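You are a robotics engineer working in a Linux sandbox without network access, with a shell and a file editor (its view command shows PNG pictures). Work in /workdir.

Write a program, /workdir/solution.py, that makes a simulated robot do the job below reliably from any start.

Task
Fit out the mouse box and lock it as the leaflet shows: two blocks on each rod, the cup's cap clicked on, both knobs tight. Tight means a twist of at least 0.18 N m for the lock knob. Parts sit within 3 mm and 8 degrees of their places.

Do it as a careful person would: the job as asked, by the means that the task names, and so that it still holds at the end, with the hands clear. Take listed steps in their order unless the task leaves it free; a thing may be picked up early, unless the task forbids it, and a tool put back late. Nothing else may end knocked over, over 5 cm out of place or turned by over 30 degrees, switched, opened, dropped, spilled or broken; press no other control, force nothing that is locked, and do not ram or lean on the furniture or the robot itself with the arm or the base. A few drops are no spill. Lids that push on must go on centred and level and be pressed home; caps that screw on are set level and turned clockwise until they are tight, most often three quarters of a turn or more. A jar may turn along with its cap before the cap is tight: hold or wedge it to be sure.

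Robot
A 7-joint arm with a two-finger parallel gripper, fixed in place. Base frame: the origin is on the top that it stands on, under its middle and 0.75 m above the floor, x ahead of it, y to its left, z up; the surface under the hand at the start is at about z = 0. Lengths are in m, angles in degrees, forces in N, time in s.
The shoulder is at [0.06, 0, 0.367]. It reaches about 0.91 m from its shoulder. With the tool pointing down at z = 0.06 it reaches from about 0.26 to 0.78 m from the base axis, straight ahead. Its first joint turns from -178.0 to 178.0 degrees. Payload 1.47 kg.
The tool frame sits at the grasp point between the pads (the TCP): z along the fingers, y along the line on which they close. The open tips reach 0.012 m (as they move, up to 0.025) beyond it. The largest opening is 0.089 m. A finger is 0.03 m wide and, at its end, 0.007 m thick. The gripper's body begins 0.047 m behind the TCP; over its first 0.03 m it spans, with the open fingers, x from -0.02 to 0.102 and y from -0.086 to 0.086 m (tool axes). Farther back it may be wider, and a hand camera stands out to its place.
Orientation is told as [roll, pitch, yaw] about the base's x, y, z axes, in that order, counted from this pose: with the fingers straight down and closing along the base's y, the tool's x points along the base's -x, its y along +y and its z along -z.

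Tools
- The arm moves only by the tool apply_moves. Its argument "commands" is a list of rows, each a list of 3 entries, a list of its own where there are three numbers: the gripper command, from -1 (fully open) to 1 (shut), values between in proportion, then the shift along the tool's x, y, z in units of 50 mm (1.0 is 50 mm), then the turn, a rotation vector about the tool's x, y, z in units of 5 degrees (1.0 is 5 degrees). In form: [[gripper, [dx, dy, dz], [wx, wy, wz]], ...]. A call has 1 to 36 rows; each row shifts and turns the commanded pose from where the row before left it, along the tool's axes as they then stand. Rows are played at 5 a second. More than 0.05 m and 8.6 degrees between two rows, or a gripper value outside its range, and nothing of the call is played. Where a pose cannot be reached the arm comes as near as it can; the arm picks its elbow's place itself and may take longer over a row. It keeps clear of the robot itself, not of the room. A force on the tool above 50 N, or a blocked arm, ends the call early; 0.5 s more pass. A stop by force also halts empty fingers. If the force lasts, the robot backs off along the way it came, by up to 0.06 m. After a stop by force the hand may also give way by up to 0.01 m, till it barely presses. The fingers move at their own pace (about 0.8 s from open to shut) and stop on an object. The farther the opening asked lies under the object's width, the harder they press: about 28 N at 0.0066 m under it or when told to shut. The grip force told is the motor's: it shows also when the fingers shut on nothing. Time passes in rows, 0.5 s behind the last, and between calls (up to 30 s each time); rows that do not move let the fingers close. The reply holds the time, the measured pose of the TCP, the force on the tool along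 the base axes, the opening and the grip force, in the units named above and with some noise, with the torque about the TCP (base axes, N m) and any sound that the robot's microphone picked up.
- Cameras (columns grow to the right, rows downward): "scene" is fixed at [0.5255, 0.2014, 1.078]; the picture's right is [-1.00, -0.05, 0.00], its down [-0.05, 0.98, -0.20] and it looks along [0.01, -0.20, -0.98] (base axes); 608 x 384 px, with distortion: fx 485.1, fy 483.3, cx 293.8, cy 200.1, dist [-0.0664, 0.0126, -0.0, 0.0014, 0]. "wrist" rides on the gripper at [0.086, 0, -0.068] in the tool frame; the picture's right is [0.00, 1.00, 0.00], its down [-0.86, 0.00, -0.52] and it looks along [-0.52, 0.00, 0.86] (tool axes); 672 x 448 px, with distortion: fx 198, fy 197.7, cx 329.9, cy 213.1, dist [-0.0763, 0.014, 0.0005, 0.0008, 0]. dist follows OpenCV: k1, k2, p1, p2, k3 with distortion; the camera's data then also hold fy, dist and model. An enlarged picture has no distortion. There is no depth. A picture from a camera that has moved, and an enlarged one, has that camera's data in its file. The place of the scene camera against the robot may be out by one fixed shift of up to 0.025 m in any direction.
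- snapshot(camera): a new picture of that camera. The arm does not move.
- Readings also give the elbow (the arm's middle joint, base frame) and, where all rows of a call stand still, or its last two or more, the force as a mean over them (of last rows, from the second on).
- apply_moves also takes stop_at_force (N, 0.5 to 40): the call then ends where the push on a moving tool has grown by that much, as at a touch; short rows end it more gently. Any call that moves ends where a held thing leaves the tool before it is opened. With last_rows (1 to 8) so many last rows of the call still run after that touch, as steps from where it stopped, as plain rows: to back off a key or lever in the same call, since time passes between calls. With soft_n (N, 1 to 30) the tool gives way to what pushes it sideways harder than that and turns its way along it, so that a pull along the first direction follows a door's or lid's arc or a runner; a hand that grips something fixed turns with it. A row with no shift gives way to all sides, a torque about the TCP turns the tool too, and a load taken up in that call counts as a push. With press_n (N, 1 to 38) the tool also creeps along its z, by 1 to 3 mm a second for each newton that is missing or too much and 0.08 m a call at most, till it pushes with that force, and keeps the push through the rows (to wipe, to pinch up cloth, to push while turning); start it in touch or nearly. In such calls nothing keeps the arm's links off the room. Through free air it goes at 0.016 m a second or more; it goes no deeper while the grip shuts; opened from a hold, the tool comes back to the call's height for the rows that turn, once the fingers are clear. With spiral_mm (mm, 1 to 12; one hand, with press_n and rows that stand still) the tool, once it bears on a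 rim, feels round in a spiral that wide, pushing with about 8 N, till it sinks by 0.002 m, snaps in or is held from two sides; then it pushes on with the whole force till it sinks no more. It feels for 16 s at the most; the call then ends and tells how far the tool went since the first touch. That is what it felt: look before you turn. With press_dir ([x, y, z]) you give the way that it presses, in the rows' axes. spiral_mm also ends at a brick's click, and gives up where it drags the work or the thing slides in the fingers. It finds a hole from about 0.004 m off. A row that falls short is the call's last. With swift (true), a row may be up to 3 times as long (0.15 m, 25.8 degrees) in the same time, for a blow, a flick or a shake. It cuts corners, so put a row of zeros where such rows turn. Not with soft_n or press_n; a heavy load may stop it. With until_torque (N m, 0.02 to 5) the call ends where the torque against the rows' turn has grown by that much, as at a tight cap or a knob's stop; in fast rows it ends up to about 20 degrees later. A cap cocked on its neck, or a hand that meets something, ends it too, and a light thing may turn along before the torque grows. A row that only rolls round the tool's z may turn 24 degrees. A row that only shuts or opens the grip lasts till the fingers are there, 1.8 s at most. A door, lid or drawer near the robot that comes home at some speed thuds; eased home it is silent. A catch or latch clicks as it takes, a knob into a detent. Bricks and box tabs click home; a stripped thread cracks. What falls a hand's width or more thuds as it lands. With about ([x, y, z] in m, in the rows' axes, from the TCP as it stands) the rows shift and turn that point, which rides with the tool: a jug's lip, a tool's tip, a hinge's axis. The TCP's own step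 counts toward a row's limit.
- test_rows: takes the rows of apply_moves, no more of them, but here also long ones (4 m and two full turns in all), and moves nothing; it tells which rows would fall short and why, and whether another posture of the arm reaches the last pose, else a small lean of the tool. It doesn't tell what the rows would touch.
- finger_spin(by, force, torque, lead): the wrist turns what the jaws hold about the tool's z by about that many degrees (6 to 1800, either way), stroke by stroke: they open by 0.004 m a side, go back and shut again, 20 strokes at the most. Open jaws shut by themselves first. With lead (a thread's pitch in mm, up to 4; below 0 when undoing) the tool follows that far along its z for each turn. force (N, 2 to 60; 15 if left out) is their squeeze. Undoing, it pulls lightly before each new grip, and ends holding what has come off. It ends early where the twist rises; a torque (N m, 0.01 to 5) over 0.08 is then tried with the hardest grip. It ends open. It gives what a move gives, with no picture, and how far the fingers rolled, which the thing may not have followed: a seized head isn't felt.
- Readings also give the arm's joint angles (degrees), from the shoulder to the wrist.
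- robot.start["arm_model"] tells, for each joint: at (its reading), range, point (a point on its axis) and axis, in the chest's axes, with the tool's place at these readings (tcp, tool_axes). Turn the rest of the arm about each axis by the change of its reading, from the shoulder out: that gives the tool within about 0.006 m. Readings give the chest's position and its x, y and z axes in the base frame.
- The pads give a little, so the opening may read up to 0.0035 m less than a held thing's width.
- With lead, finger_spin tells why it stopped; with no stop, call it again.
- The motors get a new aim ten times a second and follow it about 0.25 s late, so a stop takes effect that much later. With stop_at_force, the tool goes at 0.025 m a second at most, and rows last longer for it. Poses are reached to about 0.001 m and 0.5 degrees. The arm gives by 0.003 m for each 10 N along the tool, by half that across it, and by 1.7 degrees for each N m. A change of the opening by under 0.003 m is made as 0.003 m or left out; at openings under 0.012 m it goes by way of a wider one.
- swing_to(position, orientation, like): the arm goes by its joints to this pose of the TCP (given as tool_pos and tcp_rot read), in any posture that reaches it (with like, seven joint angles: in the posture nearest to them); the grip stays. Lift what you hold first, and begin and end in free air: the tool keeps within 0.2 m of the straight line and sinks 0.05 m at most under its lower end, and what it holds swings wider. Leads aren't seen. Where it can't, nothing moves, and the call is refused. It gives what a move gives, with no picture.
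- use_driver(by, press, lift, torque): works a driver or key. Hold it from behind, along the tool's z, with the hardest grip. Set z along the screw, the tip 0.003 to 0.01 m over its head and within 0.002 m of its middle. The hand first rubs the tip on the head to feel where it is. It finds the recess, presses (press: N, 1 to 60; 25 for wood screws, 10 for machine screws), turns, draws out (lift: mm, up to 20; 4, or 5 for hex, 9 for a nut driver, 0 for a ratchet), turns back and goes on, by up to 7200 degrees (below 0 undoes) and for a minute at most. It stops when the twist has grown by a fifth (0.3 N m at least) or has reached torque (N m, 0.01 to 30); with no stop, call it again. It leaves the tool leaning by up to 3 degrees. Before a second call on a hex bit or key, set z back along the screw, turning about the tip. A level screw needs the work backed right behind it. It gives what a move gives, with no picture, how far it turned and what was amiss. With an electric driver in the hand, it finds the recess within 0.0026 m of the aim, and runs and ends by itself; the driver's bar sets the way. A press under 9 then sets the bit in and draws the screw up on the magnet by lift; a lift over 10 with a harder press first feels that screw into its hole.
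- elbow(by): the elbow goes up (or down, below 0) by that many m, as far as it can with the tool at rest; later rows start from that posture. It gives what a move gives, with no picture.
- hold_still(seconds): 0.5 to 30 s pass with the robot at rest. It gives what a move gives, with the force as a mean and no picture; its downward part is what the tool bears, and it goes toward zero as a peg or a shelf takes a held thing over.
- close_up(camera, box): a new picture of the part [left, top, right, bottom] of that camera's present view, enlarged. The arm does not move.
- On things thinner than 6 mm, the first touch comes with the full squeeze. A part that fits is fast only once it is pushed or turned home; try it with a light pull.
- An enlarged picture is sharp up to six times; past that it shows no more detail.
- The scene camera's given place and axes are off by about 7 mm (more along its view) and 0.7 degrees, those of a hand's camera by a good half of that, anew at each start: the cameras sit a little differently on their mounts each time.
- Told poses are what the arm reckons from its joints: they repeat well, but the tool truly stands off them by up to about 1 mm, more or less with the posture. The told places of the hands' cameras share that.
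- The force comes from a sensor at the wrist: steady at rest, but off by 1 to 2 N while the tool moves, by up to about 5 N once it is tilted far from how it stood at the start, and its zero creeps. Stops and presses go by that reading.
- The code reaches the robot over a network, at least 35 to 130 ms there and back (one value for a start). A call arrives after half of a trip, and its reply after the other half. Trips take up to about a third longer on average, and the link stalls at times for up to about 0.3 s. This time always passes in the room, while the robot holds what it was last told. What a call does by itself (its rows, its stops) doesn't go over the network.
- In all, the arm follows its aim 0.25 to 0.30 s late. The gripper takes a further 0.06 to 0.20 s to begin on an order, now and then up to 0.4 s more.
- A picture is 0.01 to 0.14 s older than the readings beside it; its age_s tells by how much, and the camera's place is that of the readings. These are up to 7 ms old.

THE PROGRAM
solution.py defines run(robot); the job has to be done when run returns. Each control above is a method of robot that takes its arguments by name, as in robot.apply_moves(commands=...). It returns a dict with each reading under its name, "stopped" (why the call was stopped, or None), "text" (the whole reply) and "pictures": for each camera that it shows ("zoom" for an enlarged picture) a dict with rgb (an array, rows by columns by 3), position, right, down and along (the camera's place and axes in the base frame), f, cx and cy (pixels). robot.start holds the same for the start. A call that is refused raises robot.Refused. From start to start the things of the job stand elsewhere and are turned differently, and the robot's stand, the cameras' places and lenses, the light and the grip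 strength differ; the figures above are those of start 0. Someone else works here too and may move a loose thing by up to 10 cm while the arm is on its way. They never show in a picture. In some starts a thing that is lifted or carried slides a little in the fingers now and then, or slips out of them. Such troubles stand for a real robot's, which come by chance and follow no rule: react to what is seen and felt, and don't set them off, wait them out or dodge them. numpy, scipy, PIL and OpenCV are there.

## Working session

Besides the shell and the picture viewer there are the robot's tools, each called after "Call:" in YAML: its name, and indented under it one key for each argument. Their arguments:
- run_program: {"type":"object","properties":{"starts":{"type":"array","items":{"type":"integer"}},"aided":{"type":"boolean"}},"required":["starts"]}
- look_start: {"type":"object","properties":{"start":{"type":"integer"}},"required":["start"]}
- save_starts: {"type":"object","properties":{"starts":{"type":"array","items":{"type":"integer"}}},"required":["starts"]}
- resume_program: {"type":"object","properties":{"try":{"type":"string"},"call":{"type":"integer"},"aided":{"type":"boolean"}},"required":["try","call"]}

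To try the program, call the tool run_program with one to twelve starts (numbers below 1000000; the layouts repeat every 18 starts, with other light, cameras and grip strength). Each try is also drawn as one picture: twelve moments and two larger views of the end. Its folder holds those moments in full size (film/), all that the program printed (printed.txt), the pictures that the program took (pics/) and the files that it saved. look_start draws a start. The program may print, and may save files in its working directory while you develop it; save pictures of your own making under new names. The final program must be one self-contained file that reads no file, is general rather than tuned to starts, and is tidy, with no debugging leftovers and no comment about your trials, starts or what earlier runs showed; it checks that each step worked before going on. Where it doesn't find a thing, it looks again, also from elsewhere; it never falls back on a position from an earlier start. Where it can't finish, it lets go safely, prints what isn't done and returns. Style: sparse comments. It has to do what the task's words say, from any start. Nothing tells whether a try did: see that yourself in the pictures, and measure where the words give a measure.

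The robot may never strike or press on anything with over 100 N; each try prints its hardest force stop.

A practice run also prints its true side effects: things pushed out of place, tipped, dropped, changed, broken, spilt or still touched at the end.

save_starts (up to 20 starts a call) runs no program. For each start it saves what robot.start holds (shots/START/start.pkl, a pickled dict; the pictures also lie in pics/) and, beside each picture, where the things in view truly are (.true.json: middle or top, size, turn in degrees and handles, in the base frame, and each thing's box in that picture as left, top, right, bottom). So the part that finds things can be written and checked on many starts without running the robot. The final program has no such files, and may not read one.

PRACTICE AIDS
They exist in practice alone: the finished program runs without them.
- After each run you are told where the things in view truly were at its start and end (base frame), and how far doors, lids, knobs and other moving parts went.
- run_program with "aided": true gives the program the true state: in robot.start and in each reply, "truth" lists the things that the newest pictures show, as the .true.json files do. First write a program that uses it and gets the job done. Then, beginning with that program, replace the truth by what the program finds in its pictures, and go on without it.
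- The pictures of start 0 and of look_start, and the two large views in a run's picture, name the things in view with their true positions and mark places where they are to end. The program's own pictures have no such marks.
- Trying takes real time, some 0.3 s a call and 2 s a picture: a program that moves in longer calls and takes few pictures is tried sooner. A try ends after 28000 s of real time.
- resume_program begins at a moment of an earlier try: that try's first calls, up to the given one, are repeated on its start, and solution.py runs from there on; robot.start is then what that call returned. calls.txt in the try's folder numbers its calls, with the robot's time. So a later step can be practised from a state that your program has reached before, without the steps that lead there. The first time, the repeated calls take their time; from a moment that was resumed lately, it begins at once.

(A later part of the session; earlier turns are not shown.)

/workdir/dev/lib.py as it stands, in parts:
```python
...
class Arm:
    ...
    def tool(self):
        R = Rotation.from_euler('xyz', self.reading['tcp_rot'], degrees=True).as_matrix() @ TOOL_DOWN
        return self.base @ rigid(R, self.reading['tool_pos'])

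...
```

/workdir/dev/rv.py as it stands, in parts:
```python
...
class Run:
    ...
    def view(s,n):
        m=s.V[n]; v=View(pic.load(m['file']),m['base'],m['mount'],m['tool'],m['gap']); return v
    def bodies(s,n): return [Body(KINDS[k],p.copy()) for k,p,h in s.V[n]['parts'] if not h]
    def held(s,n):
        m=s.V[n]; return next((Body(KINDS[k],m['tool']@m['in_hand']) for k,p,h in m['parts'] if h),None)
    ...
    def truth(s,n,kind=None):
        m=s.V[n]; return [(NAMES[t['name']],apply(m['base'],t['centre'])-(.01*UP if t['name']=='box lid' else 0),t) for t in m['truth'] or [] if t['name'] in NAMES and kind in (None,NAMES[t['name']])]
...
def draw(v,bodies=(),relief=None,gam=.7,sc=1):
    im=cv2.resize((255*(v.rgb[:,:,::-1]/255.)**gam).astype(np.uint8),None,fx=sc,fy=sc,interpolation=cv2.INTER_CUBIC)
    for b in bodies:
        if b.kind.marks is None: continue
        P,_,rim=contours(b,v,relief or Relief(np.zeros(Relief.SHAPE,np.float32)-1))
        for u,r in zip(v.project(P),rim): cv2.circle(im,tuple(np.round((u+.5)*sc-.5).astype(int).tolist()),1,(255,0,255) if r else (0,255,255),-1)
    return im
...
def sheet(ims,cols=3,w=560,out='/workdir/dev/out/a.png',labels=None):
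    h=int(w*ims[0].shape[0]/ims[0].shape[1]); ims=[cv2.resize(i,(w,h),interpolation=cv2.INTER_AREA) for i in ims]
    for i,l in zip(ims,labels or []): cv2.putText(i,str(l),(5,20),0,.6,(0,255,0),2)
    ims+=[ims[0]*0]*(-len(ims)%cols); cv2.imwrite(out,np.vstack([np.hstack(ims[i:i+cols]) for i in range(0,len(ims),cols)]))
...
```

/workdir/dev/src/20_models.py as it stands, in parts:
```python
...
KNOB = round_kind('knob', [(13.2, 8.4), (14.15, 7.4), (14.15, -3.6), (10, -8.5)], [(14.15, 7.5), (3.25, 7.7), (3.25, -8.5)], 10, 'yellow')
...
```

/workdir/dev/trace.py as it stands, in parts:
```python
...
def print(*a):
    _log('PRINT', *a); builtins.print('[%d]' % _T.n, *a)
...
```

```bash
cd /workdir; tail -c +29001 dev/src/60_job*; cat dev/trace.py; cat dev/build.sh dev/lg.sh dev/ed.py; ls dev
```

```text
ob.work()
    except (Trouble, robot.Refused) as trouble:
        job.recover(trouble)
    job.arm.shift(max(0.0, 0.25 - job.arm.tool[2, 3]) * UP, 0.03)
    job.arm.grip(FULL_GAP)
    left = [seat.kind.name for seat in job.open_seats()]
    print('Not done: ' + ', '.join(left) if left else 'The box is fitted out and locked.')


# ======== development tracer (not part of the final program)
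import pickle, time, traceback, builtins
np.set_printoptions(precision=1, suppress=True, linewidth=200)
_NAMES = {'baffle': 'baffle', 'rod': 'bait rod', 'block': 'bait block', 'cup': 'lure cup', 'cap': 'vented cap', 'knob': 'lock knob', 'lid': 'box lid'}
class _T: n = 0; truth = None; job = None; views = []; f = None; depth = 0; t0 = 0; notes = []; drop = None; carries = 0
def _log(*a):
    builtins.print('%3d %4.0f' % (_T.n, time.process_time()), ' ' * _T.depth, *a, file=_T.f, flush=True)
def print(*a):
    _log('PRINT', *a); builtins.print('[%d]' % _T.n, *a)
class _Proxy:
    def __init__(s, r): s._r = r; s.start = r.start; s.Refused = r.Refused
    def __getattr__(s, n):
        fn = getattr(s._r, n)
        def call(**k):
            r = _inject(fn, n, k) if n == 'apply_moves' and _T.drop else fn(**k); _T.n += 1
            if n == 'close_up' and r.get('truth') is not None: t = r['truth']; _T.truth = t['things'] if isinstance(t, dict) else t
            if n == 'test_rows':
                if 'would fall short' in r: _log('test_rows', r['text'][:200].replace('\n', ' '))
            elif n != 'close_up':
                ex = [x for x in r['text'].split('\n') if x.split(':')[0] not in ('clock', 'tool_pos', 'tcp_rot', 'contact_force', 'torque', 'finger_gap', 'finger_force', 'joint angles', 'elbow', 'chest position', 'chest axes', "joints allow a turn about the tool's z of")]
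                p = apply(_T.job.arm.base, r['tool_pos']) * 1e3
                _log('.', n[:5], len(k.get('commands', [])), {a: b for a, b in k.items() if a not in ('commands', 'press_dir')} or '', p, 'F', r['contact_force'], 'gap %.1f' % (r['finger_gap'] * 1e3), 'J', np.round(r['joint angles']).astype(int).tolist(), 'el %.2f' % r['elbow'][2], ex or '')
            return r
        return call
def _inject(fn, n, k): return fn(**k)
def _err(b):
    if not _T.truth or b.kind.name not in _NAMES: return ''
    B = _T.job.arm.base; c = [(apply(B, t['centre']) - (0.010 * UP if b.kind is LID else 0), t) for t in _T.truth if t['name'] == _NAMES[b.kind.name]]
    if not c: return 'truth none'
    p, t = min(c, key=lambda c: np.linalg.norm(c[0] - b.at)); return 'err %s tilt %s' % ((b.at - p) * 1e3, t.get('tilt'))
def _b(b): return '%s %s tilt %.1f %s' % (b.kind.name, b.at * 1e3, b.tilt, _err(b))
def _wrap(cls, name, before=None, after=None):
    fn = getattr(cls, name)
    def w(s, *a, **k):
        if before: _log(name, before(s, *a, **k)); _T.depth += 1
        try: r = fn(s, *a, **k)
        finally: _T.depth -= bool(before)
        if after: _log(name, '->', after(s, r, *a, **k))
        return r
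    setattr(cls, name, w)
def _look(s, v, *a, **k):
    j = _T.job
    _T.views.append(dict(n=_T.n, base=s.base.copy(), mount=s.mount.copy(), tool=v.tool, gap=v.gap, truth=_T.truth, box=j.box.pose, caller=[f.name for f in traceback.extract_stack()[-9:] if f.name not in ('w', '_look', '<lambda>')],
                         parts=[(b.kind.name, b.pose.copy(), b is j.held) for b in j.parts + j.fixtures], in_hand=j.in_hand.pose.copy() if j.in_hand else None))
    pickle.dump(_T.views, open('views.pkl', 'wb')); return 'pic %d f %.0f' % (_T.n, v.f)
_wrap(Arm, 'look', None, _look)
_wrap(Job, 'survey_box', lambda s, r: r[:3, 3], lambda s, r, *a: '%s base %s yaw %.2f tilt %s mount %s %s' % (r, inverse(s.arm.base)[:3, 3] * 1e3, -turn_vector(s.arm.base[:3, :3])[2], turn_vector(s.box.pose[:3, :3]) * 10, s.arm.mount[:3, 3] * 1e3, turn_vector(s.arm.mount[:3, :3])))
_wrap(Job, 'track_box', None, lambda s, r, v: '%s %s %.2f q %.2f' % (r, s.box.at * 1e3, turn_vector(s.box.pose[:3, :3])[2], match(s.box, [v], s.relief())))
_wrap(Search, 'best', None, lambda s, r, R, at, up, c: '%s %s n=%d ' % (s.kind.name, 'standing' if up else 'fallen', len(at)) + '; '.join('%.2f %s t%.0f' % (q, (b.at * 1e3).round(), b.tilt) for q, b in r[:6]))
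_wrap(Job, 'press', None, lambda s, r, b, seat, f: '%s proud %.1f' % (r, (b.at[2] - seat.at[2]) * 1e3))
_wrap(Job, 'verify', None, lambda s, r, b: r)
_wrap(Job, 'note', None, lambda s, r, b: _b(b))
_wrap(Job, 'refit', None, lambda s, r, b, *a: '%.2f %s' % (r, _b(b)))
_wrap(Job, 'look_in_hand', None, lambda s, r, v, j: '%.2f hand %s axis %s %s' % (r or -1, s.in_hand.at * 1e3, s.in_hand.pose[:3, 2] * 57.3, _b(s.held)))
_wrap(Job, 'reachable', None, lambda s, p, *a: 'cost %.1f to %s w %.0f in hand %s lean %.0f open %.0f/%.0f' % (p.cost, p.seat.at * 1e3, p.grip.width * 1e3, inverse(p.grip.hand)[:3, 3] * 1e3, angle(p.pick.tool[:3, 2], -UP), p.pick.opening * 1e3, p.goal.stand(p.grip).opening * 1e3))
_wrap(Job, 'mouth', None, lambda s, r, *a: r * 1e3)
_wrap(Job, 'set_down', lambda s, seat, g, o: g[:3, 3] * 1e3, lambda s, r, seat, g, o: '%s off %s' % (r, (s.arm.tool[:3, 3] - g[:3, 3]) * 1e3))
for _n in ('fetch', 'confirm', 'click_on', 'tighten'): _wrap(Job, _n, lambda s, b, *a: _b(b))
_wrap(Job, 'deliver', lambda s, p: p.part.kind.name)
_wrap(Job, 'hunt', lambda s, k, p: (k.name, p * 1e3), lambda s, r, k, p: _b(s.parts[-1]))
_wrap(Job, 'inspect', lambda s, k, p, r: (k.name, p * 1e3, r), lambda s, r, *a: r and _b(r))
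for _n in ('survey', 'check_inside', 'put_down'): _wrap(Job, _n, lambda s: '')
_init = Job.__init__
def _new(s, robot): _T.job = s; _init(s, robot)
Job.__init__ = _new
_run = run
def run(robot):
    _T.f = open('log.txt', 'w')
    try: _run(_Proxy(robot))
    except Exception: _log(traceback.format_exc()); builtins.print(traceback.format_exc()[-700:])
    builtins.print('calls', _T.n, 'pics', len(_T.views), 'cpu %.0f' % time.process_time())
#!/bin/bash
cd /workdir; cat dev/src/*.py > dev/lib.py
if [ "$1" = final ]; then cp dev/lib.py solution.py; else cat dev/lib.py dev/trace.py $(for f in "$@"; do echo dev/$f.py; done) > solution.py; fi
python -c "import ast;ast.parse(open('solution.py').read())"
#!/bin/bash
# lg.sh run from to [all]
f=/workdir/runs/$1/log.txt; [ -f $f ] || f=$(ls -d /workdir/runs/$1*/log.txt | head -1)
awk -v a=$2 -v b=$3 '$1>=a && $1<=b' $f | grep -v "look ->" | grep -v "standing n=0" | if [ -z "$4" ]; then grep -v " \. appl.* el 0.[0-9]* $" | grep -v "mean force"; else cat; fi | sed 's/; the commanded pose.*//; s/the force on the tool changed by as much as was asked/F/' | cut -c1-${W:-210}
def sub(f,a,b,n=1):
    import glob
    p=glob.glob('/workdir/dev/src/'+f+'*')[0] if f[0].isdigit() else '/workdir/dev/'+f
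    s=open(p).read(); assert s.count(a)>=1,(f,a); assert n!=1 or s.count(a)==1,(f,a,s.count(a)); open(p,'w').write(s.replace(a,b))
def method(f,name,new):
    """replaces def name(...) up to the next def/class/section at the same or lower indent"""
    import glob,re
    p=glob.glob('/workdir/dev/src/'+f+'*')[0]; s=open(p).read()
    m=list(re.finditer(r'^( *)def %s\('%name,s,re.M)); assert len(m)==1,(name,len(m)); m=m[0]; ind=len(m.group(1))
    e=re.compile(r'\n\n+(?= {0,%d}[^ \n])'%ind).search(s,m.end()); e=e.start() if e else len(s.rstrip())
    open(p,'w').write(s[:m.start()]+new.strip('\n')+s[e:] if new.strip() else s[:m.start()].rstrip('\n')+s[e:])
ba0.py
base.py
build.sh
ds.py
e1.py
ed.py
fit0.py
fit1.py
hand_tab.py
handgeo.py
lay2.py
lg.sh
lib.py
mont.py
out
pic.py
proto.py
proto2.py
proto3.py
rect.py
rv.py
sheet.py
src
t_box0.py
t_box1.py
t_box2.py
t_box3.py
t_cal.py
t_hold.py
t_part.py
t_plan.py
t_ref.py
t_shape.py
t_shape2.py
t_shape3.py
t_slide.py
trace.py
```

```bash
cd /workdir; cat dev/rv.py; ls runs; free -m; nproc; W=190 dev/lg.sh 015_start18 270 345
```

```text
import sys; sys.path.insert(0,'/workdir/dev')
from lib import *; import pic,pickle,glob,time
np.set_printoptions(precision=2,suppress=True,linewidth=170)
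KINDS={k.name:k for k in (BAFFLE,ROD,BLOCK,CUP,CAP,KNOB,LID,STUD,ROD_HOLDER,BAFFLE_HOLDER)}
NAMES={'baffle':BAFFLE,'bait rod':ROD,'bait block':BLOCK,'lure cup':CUP,'vented cap':CAP,'lock knob':KNOB,'box lid':LID}
class Run:
    def __init__(s,d):
        s.d=d if d.startswith('/') else '/workdir/runs/'+d; s.V={v['n']:v for v in pickle.load(open(s.d+'/views.pkl','rb'))}
        fs=[f for f in sorted(glob.glob(s.d+'/pics/*_zoom.png'))]; fs=fs[1:1+len(s.V)]
        for v,f in zip(s.V.values(),fs): v['file']=f
        s._bare=None
    def view(s,n):
        m=s.V[n]; v=View(pic.load(m['file']),m['base'],m['mount'],m['tool'],m['gap']); return v
    def bodies(s,n): return [Body(KINDS[k],p.copy()) for k,p,h in s.V[n]['parts'] if not h]
    def held(s,n):
        m=s.V[n]; return next((Body(KINDS[k],m['tool']@m['in_hand']) for k,p,h in m['parts'] if h),None)
    def bare(s,n):
        if s._bare is None: s._bare=Relief.bare(list(s.V.values())[-1]['base'])
        return s._bare
    def relief(s,n,bodies=None): return s.bare(n).plus([Body(BOX,s.V[n]['box']).cloud]+[b.cloud for b in (s.bodies(n) if bodies is None else bodies)])
    def truth(s,n,kind=None):
        m=s.V[n]; return [(NAMES[t['name']],apply(m['base'],t['centre'])-(.01*UP if t['name']=='box lid' else 0),t) for t in m['truth'] or [] if t['name'] in NAMES and kind in (None,NAMES[t['name']])]
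    def by(s,name): return [n for n,v in s.V.items() if name in v['caller'][-2:]]
def draw(v,bodies=(),relief=None,gam=.7,sc=1):
    im=cv2.resize((255*(v.rgb[:,:,::-1]/255.)**gam).astype(np.uint8),None,fx=sc,fy=sc,interpolation=cv2.INTER_CUBIC)
    for b in bodies:
        if b.kind.marks is None: continue
        P,_,rim=contours(b,v,relief or Relief(np.zeros(Relief.SHAPE,np.float32)-1))
        for u,r in zip(v.project(P),rim): cv2.circle(im,tuple(np.round((u+.5)*sc-.5).astype(int).tolist()),1,(255,0,255) if r else (0,255,255),-1)
    return im
def hits(v,b,rel,sc=2,w=300,h=900,gam=.7):
    im=draw(v,sc=sc,gam=gam); P,_,rim=contours(b,v,rel); Q,N,c=trace(b,v,rel,MM); ok=abs((N*(Q-v.eye)).sum(1))<max(.4*MM,1/v.scale(b.at))
    for pts,col in ((P,(0,0,255)),(Q[ok],(0,255,0))):
        for u in v.project(pts): cv2.circle(im,tuple(np.round((u+.5)*sc-.5).astype(int).tolist()),2,col,-1)
    u=(v.project(b.hull).max(0)+v.project(b.hull).min(0))/2*sc; im=np.pad(im,((900,900),(900,900),(0,0)))
    return im[int(u[1])+900-h//2:int(u[1])+900+h//2,int(u[0])+900-w//2:int(u[0])+900+w//2]
def sheet(ims,cols=3,w=560,out='/workdir/dev/out/a.png',labels=None):
    h=int(w*ims[0].shape[0]/ims[0].shape[1]); ims=[cv2.resize(i,(w,h),interpolation=cv2.INTER_AREA) for i in ims]
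    for i,l in zip(ims,labels or []): cv2.putText(i,str(l),(5,20),0,.6,(0,255,0),2)
    ims+=[ims[0]*0]*(-len(ims)%cols); cv2.imwrite(out,np.vstack([np.hstack(ims[i:i+cols]) for i in range(0,len(ims),cols)]))
if __name__=='__main__':
    r=Run(sys.argv[1]); ns=[int(a) for a in sys.argv[2:] if a.isdigit()]
    sheet([draw(r.view(n),(r.bodies(n)+[b for b in [r.held(n)] if b])*('plain' not in sys.argv)) for n in ns],min(3,len(ns)),labels=ns)
002_start1
003_start7
004_start7
005_start7
006_start7
007_start7
008_start7
009_start7
010_start0
010_start1
011_start10
011_start11
011_start12
011_start13
011_start14
011_start2
011_start3
011_start4
011_start5
011_start6
011_start8
011_start9
012_start0
013_start6
014_start1
014_start2
014_start7
015_start18
015_start19
015_start20
015_start21
015_start22
015_start23
015_start24
015_start25
015_start26
015_start27
015_start28
015_start29
               total        used        free      shared  buff/cache   available
Mem:            3984         367        3450          13         392        3616
Swap:              0           0           0
2
273  102   . apply 13 {'stop_at_force': 30} [  2.  -37.6  83.6] F [-1.3, -1.5, 4.2] gap 0.0 J [-3, 36, -16, 112, 17, 34, 39] el 0.57 ['heard: snap', "stopped in row 13: F
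275  102   . apply 10 {'stop_at_force': 3} [  1.1 -37.2  83.6] F [-0.5, -0.4, 1.0] gap 0.0 J [-2, 36, -17, 113, 17, 34, 40] el 0.57 ["stopped in row 8: F
277  102   press -> True proud -0.5
277  102   confirm cap [  1.1 -36.8  54.4] tilt 0.1 err [-0.4 -0.3 -0.4] tilt 0
279  102    track_box -> True [ 0.3  0.3 -0.8] 0.02 q 0.99
279  102    refit -> 0.69 cap [  0.7 -36.2  54.2] tilt 0.1 err [-0.8  0.3  0.4] tilt 0
279  102  check_inside 
282  102   track_box -> True [ 1.  -0.3  0.1] 0.03 q 0.96
282  102   refit -> 0.72 baffle [68.3 12.  55.7] tilt 0.2 err [2.7 0.6 0.9] tilt 0
282  102   refit -> 0.70 baffle [-64.3  12.3  55.5] tilt 0.3 err [-0.9  0.6  0.7] tilt 0
282  102   refit -> 0.64 block [ 66.5 -30.5  67.2] tilt 0.1 err [-0.   0.1  1.4] tilt 0
282  102   refit -> 0.72 block [-65.1 -31.4  67. ] tilt 0.1 err [-0.6 -1.1  1.3] tilt 0
282  102   refit -> 0.70 cap [  1.3 -37.   55.1] tilt 0.1 err [-0.2 -0.5  1.3] tilt 0
282  102  fetch lid [279.3  86.9   7. ] tilt 0.0 err [-0.5  0.9  1.3] tilt 0
283  102   reachable -> cost 2.9 to [ 0.9 -0.3 83.1] w 70 in hand [-8.   0.  28.8] lean 30 open 82/82
285  102   refit -> 0.95 lid [279.3  86.3   7. ] tilt 0.1 err [-0.5  0.3  1.3] tilt 0
286  103   reachable -> cost 2.8 to [ 0.9 -0.3 83.1] w 70 in hand [-8.   0.  28.8] lean 30 open 82/82
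292  103   look_in_hand -> 0.93 hand [-8.5  1.3 29.3] axis [ 27.6   0.  -50.2] lid [278.9  86.6   7.1] tilt 0.8 err [-0.9 -0.3  1.3] tilt 0
293  103  deliver lid
295  103   . elbow 0 {'by': 0.03099862290034905} [ -1.3  -6.5 150.6] F [0.2, -0.9, -0.9] gap 69.9 J [-47, 35, 25, 104, 15, 56, -125] el 0.58 
296  103   look_in_hand -> 0.85 hand [-8.2  0.9 29.5] axis [ 27.6   0.4 -50.2] lid [ -0.2   0.4 120.8] tilt 0.0 err [ 1.2 -1.1  1.1] tilt 1
296  103   mouth -> [0. 0. 0.]
296  103   set_down [ -0.3  -7.3 112.9]
300  103    . apply 14 {'stop_at_force': 7} [  1.3  -7.5 112.6] F [-0.3, -0.3, 0.9] gap 69.9 J [-46, 40, 24, 103, 14, 53, -125] el 0.56 ["stopped in row 14: F
300  103   set_down -> True off [ 1.6 -0.3 -0.2]
302  103   confirm lid [ 2.2 -0.5 82.9] tilt 0.4 err [  3.6  -2.  -36.9] tilt 1
304  103    refit -> 0.97 lid [ 0.  -0.3 83.1] tilt 0.1 err [-0.6 -0.8  1.3] tilt 0
304  103  fetch knob [-349.2  -39.5   13.5] tilt 0.0 err [-0.7 -1.8  0.8] tilt 0
305  103   reachable -> cost 0.3 to [120.8  -0.2  93.7] w 28 in hand [ 0.  0. 22.] lean 10 open 40/40
307  103   refit -> 1.00 knob [-349.5  -38.9   13.5] tilt 0.0 err [-1.  -1.2  0.8] tilt 0
308  103   reachable -> cost 0.3 to [120.8  -0.2  93.7] w 28 in hand [ 0.  0. 22.] lean 10 open 40/40
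312  103   look_in_hand -> 0.73 hand [ 0.1  0.7 22.2] axis [-11.    0.1 -56.2] knob [-350.1  -39.7   13.5] tilt 0.8 err [-1.6  0.   0.7] tilt 0
313  103  deliver knob
315  103   look_in_hand -> 0.19 hand [ 0.1  0.7 22.2] axis [-11.    0.1 -56.2] knob [120.8   0.2 129.7] tilt 0.5 err [-1.8 -4.1 -6. ] tilt 1
315  103   mouth -> [-1.  -1.4  0. ]
315  103   set_down [121.9   2.1 115.5]
319  103    . apply 13 {'stop_at_force': 7} [123.1   2.5 120.6] F [-0.6, -0.6, 1.4] gap 26.9 J [-18, 54, 14, 71, -24, 64, -47] el 0.50 ["stopped in row 13: F
319  103   set_down -> True off [1.2 0.4 5.1]
321  103   confirm knob [120.8  -1.3  98.9] tilt 0.4 err [ -1.7  -5.6 -36.9] tilt 1
323  103    refit -> 0.13 knob [123.4  -0.2  98.9] tilt 0.1 err [471.7 -33.5  86.1] tilt 0
326  103    refit -> 0.12 knob [124.2  -2.1  98.9] tilt 0.1 err [472.6 -35.4  86.1] tilt 0
326  103  PRINT the knob is not where it was put
326  103  hunt ('knob', array([124.2,  -2.1,  98.9]))
329  104   best -> knob standing n=2284 0.36 [-1. 33. 94.] t0; 0.28 [54. 33. 94.] t0; 0.27 [29. 34. 94.] t0
329  105   best -> knob fallen n=200000 0.57 [ 71.  33. 100.] t102; 0.40 [  9.  52. 100.] t104; 0.39 [ 37.  52. 100.] t76; 0.39 [65. 32. 99.] t127; 0.29 [ 20.  51. 101.] t104; 0.29 [ 66.  32
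329  105   inspect ('knob', array([70.8, 33.4, 99.7]), 0.03)
338  107    best -> knob fallen n=62820 0.22 [46. 37. 94.] t74; 0.21 [49. 45. 86.] t86; 0.21 [65. 40. 92.] t105; 0.19 [ 45.  40. 101.] t142; 0.17 [ 44.  40. 101.] t36; 0.16 [54. 36. 94.] t17
338  107   inspect -> None
338  107   inspect ('knob', array([124.2,  -2.1,  41. ]), 0.06)
```

```bash
cd /workdir; ls runs/015_start18/pics | head -5; ls runs/015_start18/pics | wc -l; ls runs/015_start18/pics | tail -3; sed -i "s|sorted(glob.glob(s.d+'/pics/\*_zoom.png'))|sorted(glob.glob(s.d+'/pics/*_zoom.png'),key=lambda f:int(f.split('/')[-1].split('_')[0]))|" dev/rv.py; python dev/rv.py 015_start18 307 312 315 323
```

```text
000_scene.json
000_scene.png
000_wrist.json
000_wrist.png
002_zoom.json
1402
996_zoom.png
999_zoom.json
999_zoom.png
```

View /workdir/dev/out/a.png

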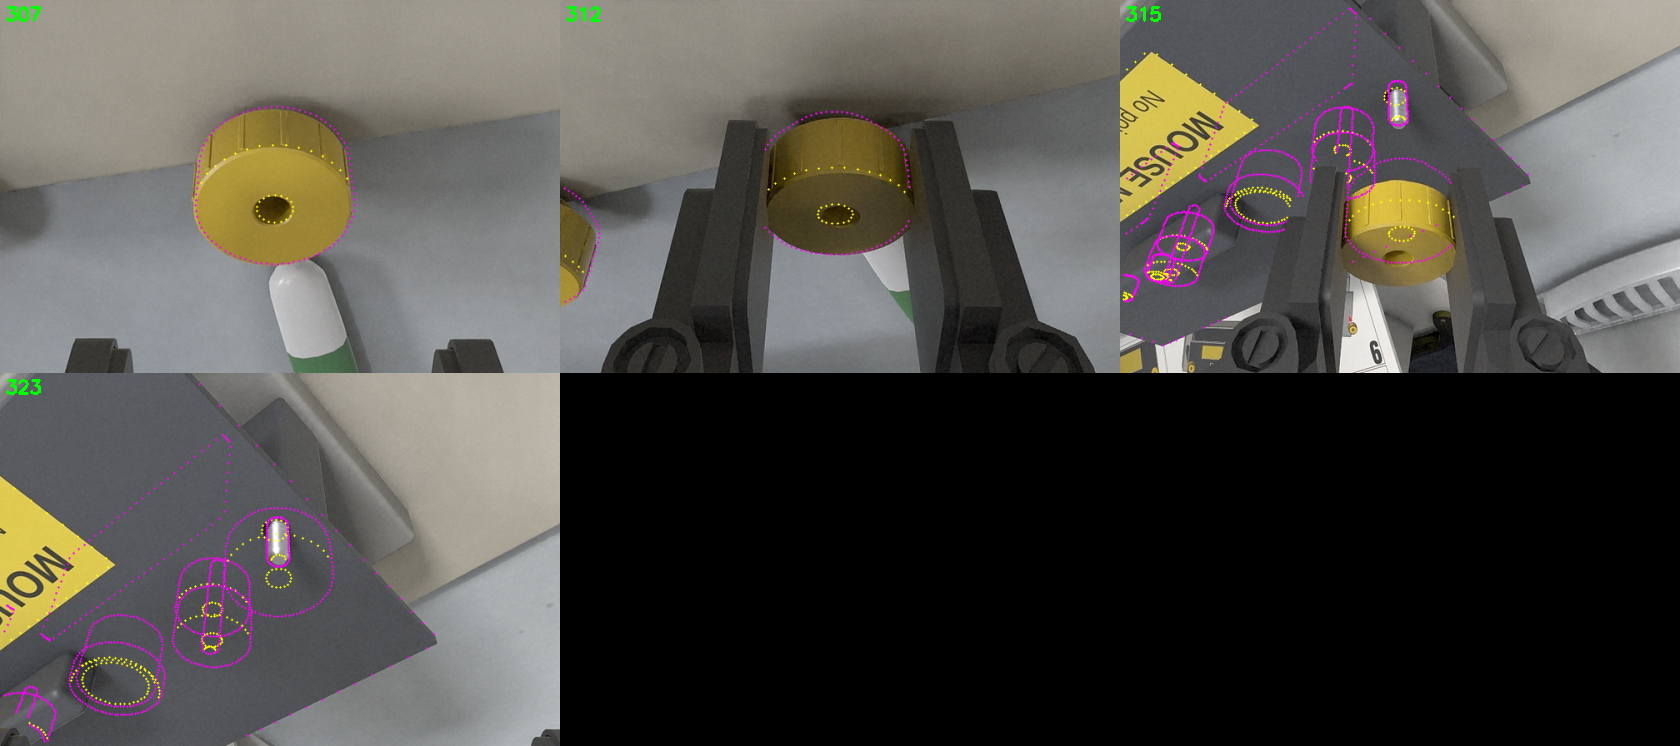

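```bash
cd /workdir; cat dev/t_slide.py; cat dev/t_hold.py; grep -h "look_in_hand" runs/015_start{19,21,22,23,28,26}/log.txt | cut -c1-170 | awk '{print}' | grep -v "err \[ *-\?[01]\.[0-9]* *-\?[01]\.[0-9]* *-\?[012]\.[0-9]* *\]" | head -60
```

```text
from rv import *
class A: pass
for name in sys.argv[1:]:
    r=Run(name)
    for n in r.by('deliver'):
        if r.held(n) is None: continue
        j=Job.__new__(Job); j.held=r.held(n); j.in_hand=Body(j.held.kind,r.V[n]['in_hand'].copy()); rel=r.relief(n); j.relief=lambda:rel
        v=r.view(n); v.held=j.held; b=j.in_hand.pose.copy(); q=j.look_in_hand(v,False)
        t=min(r.truth(n,j.held.kind),key=lambda t:np.linalg.norm(t[1]-j.held.at),default=None)
        print(name,n,j.held.kind.name,'q %.2f'%(q or -1),'d',(j.in_hand.at-b[:3,3])*1e3,turn_vector(j.in_hand.pose[:3,:3]@b[:3,:3].T),'err',t and (j.held.at-t[1])*1e3)
from rv import *
r=Run(sys.argv[1]); ns=r.by('survey')
print(ns)
for n,c in zip(ns,TILES):
    v=r.view(n); bodies=[b for b in r.bodies(ns[-1]) if b.kind not in (ROD,ROD_HOLDER)]; rel=r.relief(n,bodies)
    for kind in (ROD_HOLDER,CUP):
        s=Search(kind,[v],rel,[]); R,at=s.standing(c,0.16); k=at[:,2]<BOARD_TOP+kind.size[2]/2+1e-4; R,at=R[k],at[k]
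        out=[]
        for q,b in s.best(R,at,True,4):
            out.append('%.2f s%.2f %s'%(q,s.score(b.pose[None,:3,:3],b.at[None],0.6*MM)[0],(b.at[:2]*1e3).round()))
        print(n,kind.name,'; '.join(out))
322  118   look_in_hand -> 0.84 hand [-1.3  0.  22.6] axis [ -9.9   0.2 -56.4] knob [-311.6   -8.1   13.5] tilt 0.3 err [-1.7  2.6 -0.8] tilt 1
325  118   look_in_hand -> 0.77 hand [-1.4  0.2 22.5] axis [ -9.9   0.3 -56.4] knob [119.3   0.7 130.1] tilt 0.2 err [-0.7  2.9 -0.3] tilt 1
366  119   look_in_hand -> 0.77 hand [-2.9 -0.2 23.8] axis [-19.8   0.  -53.8] knob [-349.6   44.6   13.5] tilt 0.1 err [-4.3  2.9 -1.8] tilt 1
369  119   look_in_hand -> 0.67 hand [-3.4  0.1 22.5] axis [-19.3  -0.1 -53.9] knob [-119.9   -0.1  130. ] tilt 0.4 err [-5.9  4.2 -2.4] tilt 1
130   89   look_in_hand -> 0.69 hand [ 0.5 -1.3 30.6] axis [ -0.3   0.3 -57.3] rod [-65.  -30.   89.3] tilt 0.4 err [-2.1  0.3  0.3] tilt 0
216   94   look_in_hand -> 0.45 hand [-0.3 -1.5 20.6] axis [  1.   -0.2 -57.3] block [-64.9 -30.5 108.4] tilt 0.4 err [-2.  -0.3 -0.6] tilt 0
312   98   look_in_hand -> 0.82 hand [-1.3 -0.1 21.7] axis [-10.4   0.1 -56.4] knob [-288.4   57.2   13.5] tilt 0.4 err [-2.8  1.8  0.5] tilt 2
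315   98   look_in_hand -> 0.80 hand [-1.2  0.3 22.1] axis [-10.6   0.6 -56.3] knob [120.1   0.6 127.9] tilt 0.8 err [-0.9  2.7  0.8] tilt 3
351   98   look_in_hand -> 0.86 hand [-2.1 -0.1 22.3] axis [ -9.7   0.1 -56.5] knob [-313.7  -41.3   13.5] tilt 0.1 err [-1.2  2.3  0.5] tilt 0
354   99   look_in_hand -> 0.75 hand [-2.1 -0.2 22.3] axis [ -9.7   0.1 -56.5] knob [-119.7   -0.4  126.7] tilt 0.2 err [-2.4  0.8  0.7] tilt 0
338   96   look_in_hand -> 0.73 hand [-1.9 -0.5 22.3] axis [-10.   -0.  -56.4] knob [119.7   0.2 125.2] tilt 0.1 err [-0.9  2.1 -0.2] tilt 3
376   96   look_in_hand -> 0.73 hand [-1.6 -0.4 21.9] axis [-10.6  -0.  -56.3] knob [-312.2   53.3   13.5] tilt 0.5 err [-2.1  1.2  0.1] tilt 3
379   96   look_in_hand -> 0.75 hand [-1.6 -0.3 21.9] axis [-10.6  -0.  -56.3] knob [-119.7    0.3  127.3] tilt 0.3 err [-2.   0.3 -0.1] tilt 3
 84   96   look_in_hand -> 0.89 hand [ 0.6 -0.6 30.8] axis [  0.7  -0.7 -57.3] baffle [-62.1 151.7  29.5] tilt 1.3 err [-2.5  1.  -0.9] tilt 1
 87   96   look_in_hand -> 0.82 hand [ 0.7 -1.  30.8] axis [  0.7  -0.8 -57.3] baffle [-63.7  13.9 127.4] tilt 0.4 err [-2.7  1.  -1. ] tilt 1
126   97   look_in_hand -> -1.00 hand [-0.3  0.1 30.5] axis [  0.   -0.2 -57.3] rod [-241.4  -73.4   29. ] tilt 0.1 err [-2.5 -0.1 -0.4] tilt 0
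129   97   look_in_hand -> 0.88 hand [-0.2 -0.6 30.5] axis [  0.   -0.1 -57.3] rod [-65.6 -27.2  89.8] tilt 0.2 err [-2.3  0.2 -0.6] tilt 0
149   98   look_in_hand -> 0.68 hand [ 0.2 -1.1 19.8] axis [  0.8  -0.2 -57.3] block [ 64.8 -30.3 109.5] tilt 0.2 err [-2.  -0.9 -0.9] tilt 1
165   99   look_in_hand -> 0.98 hand [-0.5 -0.6 19.2] axis [  0.5   0.5 -57.3] block [-248.4   -9.    13. ] tilt 0.5 err [-2.7  0.6 -0.3] tilt 0
168   99   look_in_hand -> 0.78 hand [-0.3 -0.2 20. ] axis [  1.5   0.4 -57.3] block [-64.6 -29.7 108.4] tilt 1.3 err [-2.   1.2 -1. ] tilt 0
189  100   look_in_hand -> 0.69 hand [-0.7 -1.  19.9] axis [  0.7  -0.1 -57.3] block [ 63.9 -31.1 110.2] tilt 0.4 err [-2.1 -1.  -1.2] tilt 1
229  102   look_in_hand -> 0.78 hand [-0.2  0.4 22.6] axis [  1.   -0.3 -57.3] cup [-195.5  126.2   18. ] tilt 0.7 err [-2.1  0.9 -0.4] tilt 0
232  102   look_in_hand -> 0.49 hand [-0.6 -0.2 25.5] axis [ -0.8  -0.6 -57.3] cup [ -1.9 -35.9  67.8] tilt 1.7 err [-0.7 -2.5 -3.6] tilt 1
252  105   look_in_hand -> 0.62 hand [-1.2 -0.8 19.4] axis [  1.4   0.  -57.3] cap [-273.9  114.3   10. ] tilt 1.3 err [-2.7  0.1 -1.3] tilt 1
349  125   look_in_hand -> 0.48 hand [ 3.4  0.1 19.6] axis [ -1.    0.1 -57.3] cap [  1.3 -38.4  61.9] tilt 1.2 err [ 0.3 -2.9  5.6] tilt 0
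352  125   look_in_hand -> 0.62 hand [ 3.4  0.2 19.6] axis [ -1.    0.1 -57.3] cap [ -0.6 -34.5  84.5] tilt 0.4 err [-0.2 -3.3  5.2] tilt 2
415  127   look_in_hand -> 0.82 hand [-2.1 -0.2 23.1] axis [-10.3   0.1 -56.4] knob [-313.2   54.4   13.5] tilt 0.4 err [-4.9  0.8 -0.8] tilt 2
418  127   look_in_hand -> 0.67 hand [-2.   0.6 23.4] axis [-10.5   0.1 -56.3] knob [118.   -2.2 127.1] tilt 0.1 err [-1.3  4.8 -1.3] tilt 2
469  130   look_in_hand -> 0.78 hand [-1.8  0.4 22.1] axis [-10.4  -0.1 -56.4] knob [-351.   -25.2   13.5] tilt 0.3 err [-3.4  2.3 -0.8] tilt 2
472  130   look_in_hand -> 0.73 hand [-1.8  0.1 22.1] axis [-10.4  -0.1 -56.4] knob [-119.     3.3  128.5] tilt 0.1 err [-4.9  0.7 -0.9] tilt 2
```

```bash
cd /workdir; W=230 dev/lg.sh 015_start19 356 376 all; echo; W=230 dev/lg.sh 015_start23 405 425 all; python dev/rv.py 015_start19 361 366 369
```

```text
356  119   . apply 3  [118.9   0.2 182.5] F [-0.4, 0.0, -0.3] gap 0.0 J [36, 44, 2, 78, -2, 58, 43] el 0.54 
356  119   press -> False proud 0.4
356  119  fetch knob [-345.5   41.3   13.5] tilt 0.0 err [-0.2  1.  -0.9] tilt 0
357  119   reachable -> cost 0.9 to [-120.1    0.1   93.6] w 28 in hand [ 1.   0.  22.7] lean 20 open 40/40
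358  119   . apply 15  [-340.5   37.5   85.8] F [-0.3, 0.5, -0.8] gap 40.0 J [20, -1, 4, 168, 14, 32, 8] el 0.66 
359  119   refit -> 0.99 knob [-346.2   42.1   13.5] tilt 0.0 err [-0.9  1.8 -0.9] tilt 0
360  119   reachable -> cost 0.9 to [-120.1    0.1   93.6] w 28 in hand [ 1.   0.  22.7] lean 20 open 40/40
361  119   . apply 2  [-339.9   38.7   80.5] F [-0.4, 0.7, -0.2] gap 40.0 J [21, 1, 5, 168, 8, 31, 6] el 0.66 
362  119   . apply 1  [-340.2   39.    80.6] F [-0.3, 0.4, -0.3] gap 40.0 J [21, 1, 5, 168, 8, 31, 6] el 0.66 
363  119   . apply 1  [-341.1   37.7   79.6] F [-0.4, 0.6, -0.4] gap 40.0 J [20, 1, 5, 168, 9, 31, 4] el 0.66 
364  119   . apply 12 {'stop_at_force': 8} [-340.4   38.7   35.1] F [-0.3, 0.2, -0.6] gap 40.0 J [20, 15, 5, 165, 9, 20, 4] el 0.64 
365  119   . apply 1  [-340.4   38.6   34.9] F [-0.5, 0.0, -0.3] gap 27.2 J [20, 16, 5, 165, 9, 19, 4] el 0.63 ['mean force: [-0.42, 0.08, -0.27]']
366  119   look_in_hand -> 0.77 hand [-2.9 -0.2 23.8] axis [-19.8   0.  -53.8] knob [-349.6   44.6   13.5] tilt 0.1 err [-4.3  2.9 -1.8] tilt 1
367  119   . apply 4  [-340.4   38.7   51.3] F [-0.4, 0.4, -0.3] gap 27.2 J [20, 10, 5, 166, 9, 24, 4] el 0.65 
367  119  deliver knob
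368  119   . apply 15  [-110.5   -5.6  150. ] F [-0.3, 0.3, -0.9] gap 26.8 J [24, 21, 6, 119, 3, 59, 13] el 0.62 
369  119   look_in_hand -> 0.67 hand [-3.4  0.1 22.5] axis [-19.3  -0.1 -53.9] knob [-119.9   -0.1  130. ] tilt 0.4 err [-5.9  4.2 -2.4] tilt 1
369  119   mouth -> [-0.2  0.   0. ]
369  119   set_down [-110.9   -5.3  113.6]
370  119    . apply 1  [-111.7   -5.7  141.7] F [-0.3, 0.3, -0.4] gap 26.8 J [24, 22, 6, 120, 3, 58, 13] el 0.62 
371  119    . apply 1  [-110.6   -5.3  141.4] F [-0.3, 0.2, -0.3] gap 26.8 J [24, 22, 6, 120, 4, 57, 12] el 0.62 
372  119    . apply 1  [-110.5   -5.3  141.5] F [-0.3, 0.7, -0.2] gap 26.8 J [24, 22, 6, 119, 3, 58, 12] el 0.62 
373  119    . apply 13 {'stop_at_force': 7} [-111.4   -5.4  124. ] F [-0.6, 0.0, 0.7] gap 26.8 J [24, 24, 6, 120, 3, 55, 13] el 0.61 ["stopped in row 10: F
374  119    . apply 8 {'stop_at_force': 7} [-111.4   -5.3  124. ] F [-0.5, 0.1, 0.5] gap 26.8 J [24, 24, 6, 120, 3, 55, 13] el 0.61 ["stopped in row 3: F
375  119    . apply 3 {'press_n': 10, 'spiral_mm': 4} [-106.1   -4.6  118.5] F [0.0, 0.3, 0.4] gap 26.8 J [24, 26, 6, 119, 3, 55, 13] el 0.61 ['mean force: [-0.79, -0.42, 7.54]', 'the tool went since the first touch: [0.0028, 0.00
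375  119   set_down -> True off [4.8 0.6 4.8]
376  119   . apply 1  [-106.2   -4.5  118.4] F [-0.3, 0.0, -0.2] gap 40.0 J [24, 26, 6, 119, 3, 55, 13] el 0.61 ['mean force: [-0.24, 0.05, 0.01]']

405  126    refit -> 0.60 lid [-2.6  1.  82.8] tilt 0.2 err [-5.2  1.1 -0.5] tilt 0
405  126  fetch knob [-311.1   54.    13.5] tilt 0.0 err [-2.8  0.4 -0.9] tilt 0
406  126   reachable -> cost 0.4 to [119.8  -1.   94.2] w 28 in hand [ 0.  0. 22.] lean 10 open 40/40
407  126   . apply 12  [-307.8   52.6   85.4] F [0.5, 0.1, -0.3] gap 40.0 J [23, -2, 12, 171, 2, 21, 0] el 0.66 
408  127   refit -> 1.00 knob [-311.3   54.2   13.5] tilt 0.0 err [-3.   0.6 -0.9] tilt 0
409  127   reachable -> cost 0.3 to [119.8  -1.   94.2] w 28 in hand [ 0.  0. 22.] lean 10 open 40/40
410  127   . apply 1  [-307.2   53.4   80.2] F [0.7, 0.0, -0.5] gap 40.0 J [23, 0, 12, 170, 1, 20, 2] el 0.66 
411  127   . apply 1  [-307.2   53.3   80.2] F [0.7, -0.1, -0.4] gap 40.0 J [23, 0, 12, 170, 2, 20, 0] el 0.66 
412  127   . apply 1  [-308.2   53.9   80.1] F [0.7, 0.1, -0.2] gap 40.0 J [23, 0, 12, 171, 1, 20, 2] el 0.66 
413  127   . apply 12 {'stop_at_force': 8} [-307.2   52.8   36. ] F [0.5, 0.2, -0.4] gap 40.0 J [26, 15, 4, 168, -11, 8, 10] el 0.64 
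414  127   . apply 1  [-307.3   52.9   36. ] F [0.6, 0.2, -0.3] gap 28.1 J [27, 15, 4, 168, -11, 8, 10] el 0.64 ['mean force: [0.61, 0.14, -0.25]']
415  127   look_in_hand -> 0.82 hand [-2.1 -0.2 23.1] axis [-10.3   0.1 -56.4] knob [-313.2   54.4   13.5] tilt 0.4 err [-4.9  0.8 -0.8] tilt 2
416  127   . apply 4  [-306.8   53.    52.2] F [0.6, 0.0, -0.5] gap 28.1 J [23, 9, 8, 169, -8, 12, 7] el 0.65 
416  127  deliver knob
417  127   . apply 25  [119.6  -8.3 149.8] F [0.8, -0.1, -0.7] gap 28.1 J [30, 50, 4, 72, 8, 62, 64] el 0.52 
418  127   look_in_hand -> 0.67 hand [-2.   0.6 23.4] axis [-10.5   0.1 -56.3] knob [118.   -2.2 127.1] tilt 0.1 err [-1.3  4.8 -1.3] tilt 2
418  127   mouth -> [1.1 1.3 0. ]
418  127   set_down [121.9  -5.7 115.9]
419  127    . apply 1  [122.   -5.9 144.7] F [0.9, -0.2, -0.5] gap 28.1 J [31, 51, 4, 71, 8, 62, 65] el 0.51 
420  127    . apply 1  [122.3  -6.1 142.8] F [0.7, -0.1, -0.2] gap 28.1 J [31, 51, 4, 71, 8, 62, 65] el 0.51 
421  127    . apply 1  [122.3  -5.  144.5] F [0.6, 0.0, -0.3] gap 28.1 J [31, 51, 4, 71, 8, 62, 64] el 0.51 
422  127    . apply 13 {'stop_at_force': 7} [121.5  -6.5 127.4] F [1.2, 0.3, 0.6] gap 28.1 J [31, 53, 4, 72, 8, 60, 64] el 0.50 ["stopped in row 10: F
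423  127    . apply 9 {'stop_at_force': 7} [121.4  -6.1 127.3] F [1.1, 0.3, 0.8] gap 28.1 J [31, 53, 4, 72, 8, 60, 64] el 0.50 ["stopped in row 5: F
424  127    . apply 3 {'press_n': 10, 'spiral_mm': 4} [121.9  -1.3 121.6] F [2.0, 0.5, 0.5] gap 28.1 J [31, 53, 4, 73, 8, 59, 64] el 0.50 ['mean force: [1.03, -0.74, 6.81]', 'the tool went since the first touch: [-0.0039, 0.0027, 
424  127   set_down -> True off [-0.1  4.4  5.7]
425  127   . apply 1  [121.7  -1.3 121.5] F [0.9, 0.3, -0.4] gap 40.0 J [31, 53, 4, 73, 8, 59, 64] el 0.50 ['mean force: [1.08, 0.25, -0.17]']Traceback (most recent call last):
  File "/workdir/dev/rv.py", line 43, in <module>
    sheet([draw(r.view(n),(r.bodies(n)+[b for b in [r.held(n)] if b])*('plain' not in sys.argv)) for n in ns],min(3,len(ns)),labels=ns)
                ~~~~~~^^^
  File "/workdir/dev/rv.py", line 13, in view
    m=s.V[n]; v=View(pic.load(m['file']),m['base'],m['mount'],m['tool'],m['gap']); return v
      ~~~^^^
KeyError: 361
```

```bash
cd /workdir; cat > dev/t_k.py <<'E'
from rv import *
ims=[];L=[]
for name,ns in (('015_start19',(359,366,369)),('015_start23',(408,415,418))):
    r=Run(name)
    for n in ns:
        v=r.view(n); h=r.held(n); v.held=h
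        bs=[h] if h else [b for b in r.bodies(n) if b.kind is KNOB]
        ims.append(draw(v,bs)); L.append((name[4:],n))
        print(n, r.V[n]['file'], [(t[1]*1e3).round(1) for t in r.truth(n,KNOB)], v.tool[:3,3]*1e3)
sheet(ims,3,600,labels=L)
E
python dev/t_k.py
```

```text
359 /workdir/runs/015_start19/pics/405_zoom.png [array([120. ,  -0.8,  93.4]), array([-345.3,   40.3,   14.4])] [-340.52   37.51   85.76]
366 /workdir/runs/015_start19/pics/412_zoom.png [array([120. ,  -0.8,  93.4]), array([-345.3,   41.7,   15.4])] [-340.38   38.64   34.86]
369 /workdir/runs/015_start19/pics/415_zoom.png [array([120. ,  -0.8,  93.4]), array([-114. ,   -4.3,  132.4])] [-110.51   -5.6   149.96]
408 /workdir/runs/015_start23/pics/453_zoom.png [array([-346.2,  -27.5,   14.4]), array([-308.3,   53.6,   14.4])] [-307.82   52.58   85.36]
415 /workdir/runs/015_start23/pics/460_zoom.png [array([-346.2,  -27.5,   14.4]), array([-308.3,   53.6,   14.4])] [-307.32   52.93   35.96]
418 /workdir/runs/015_start23/pics/463_zoom.png [array([-346.2,  -27.5,   14.4]), array([119.2,  -7. , 128.4])] [119.63  -8.3  149.76]
```

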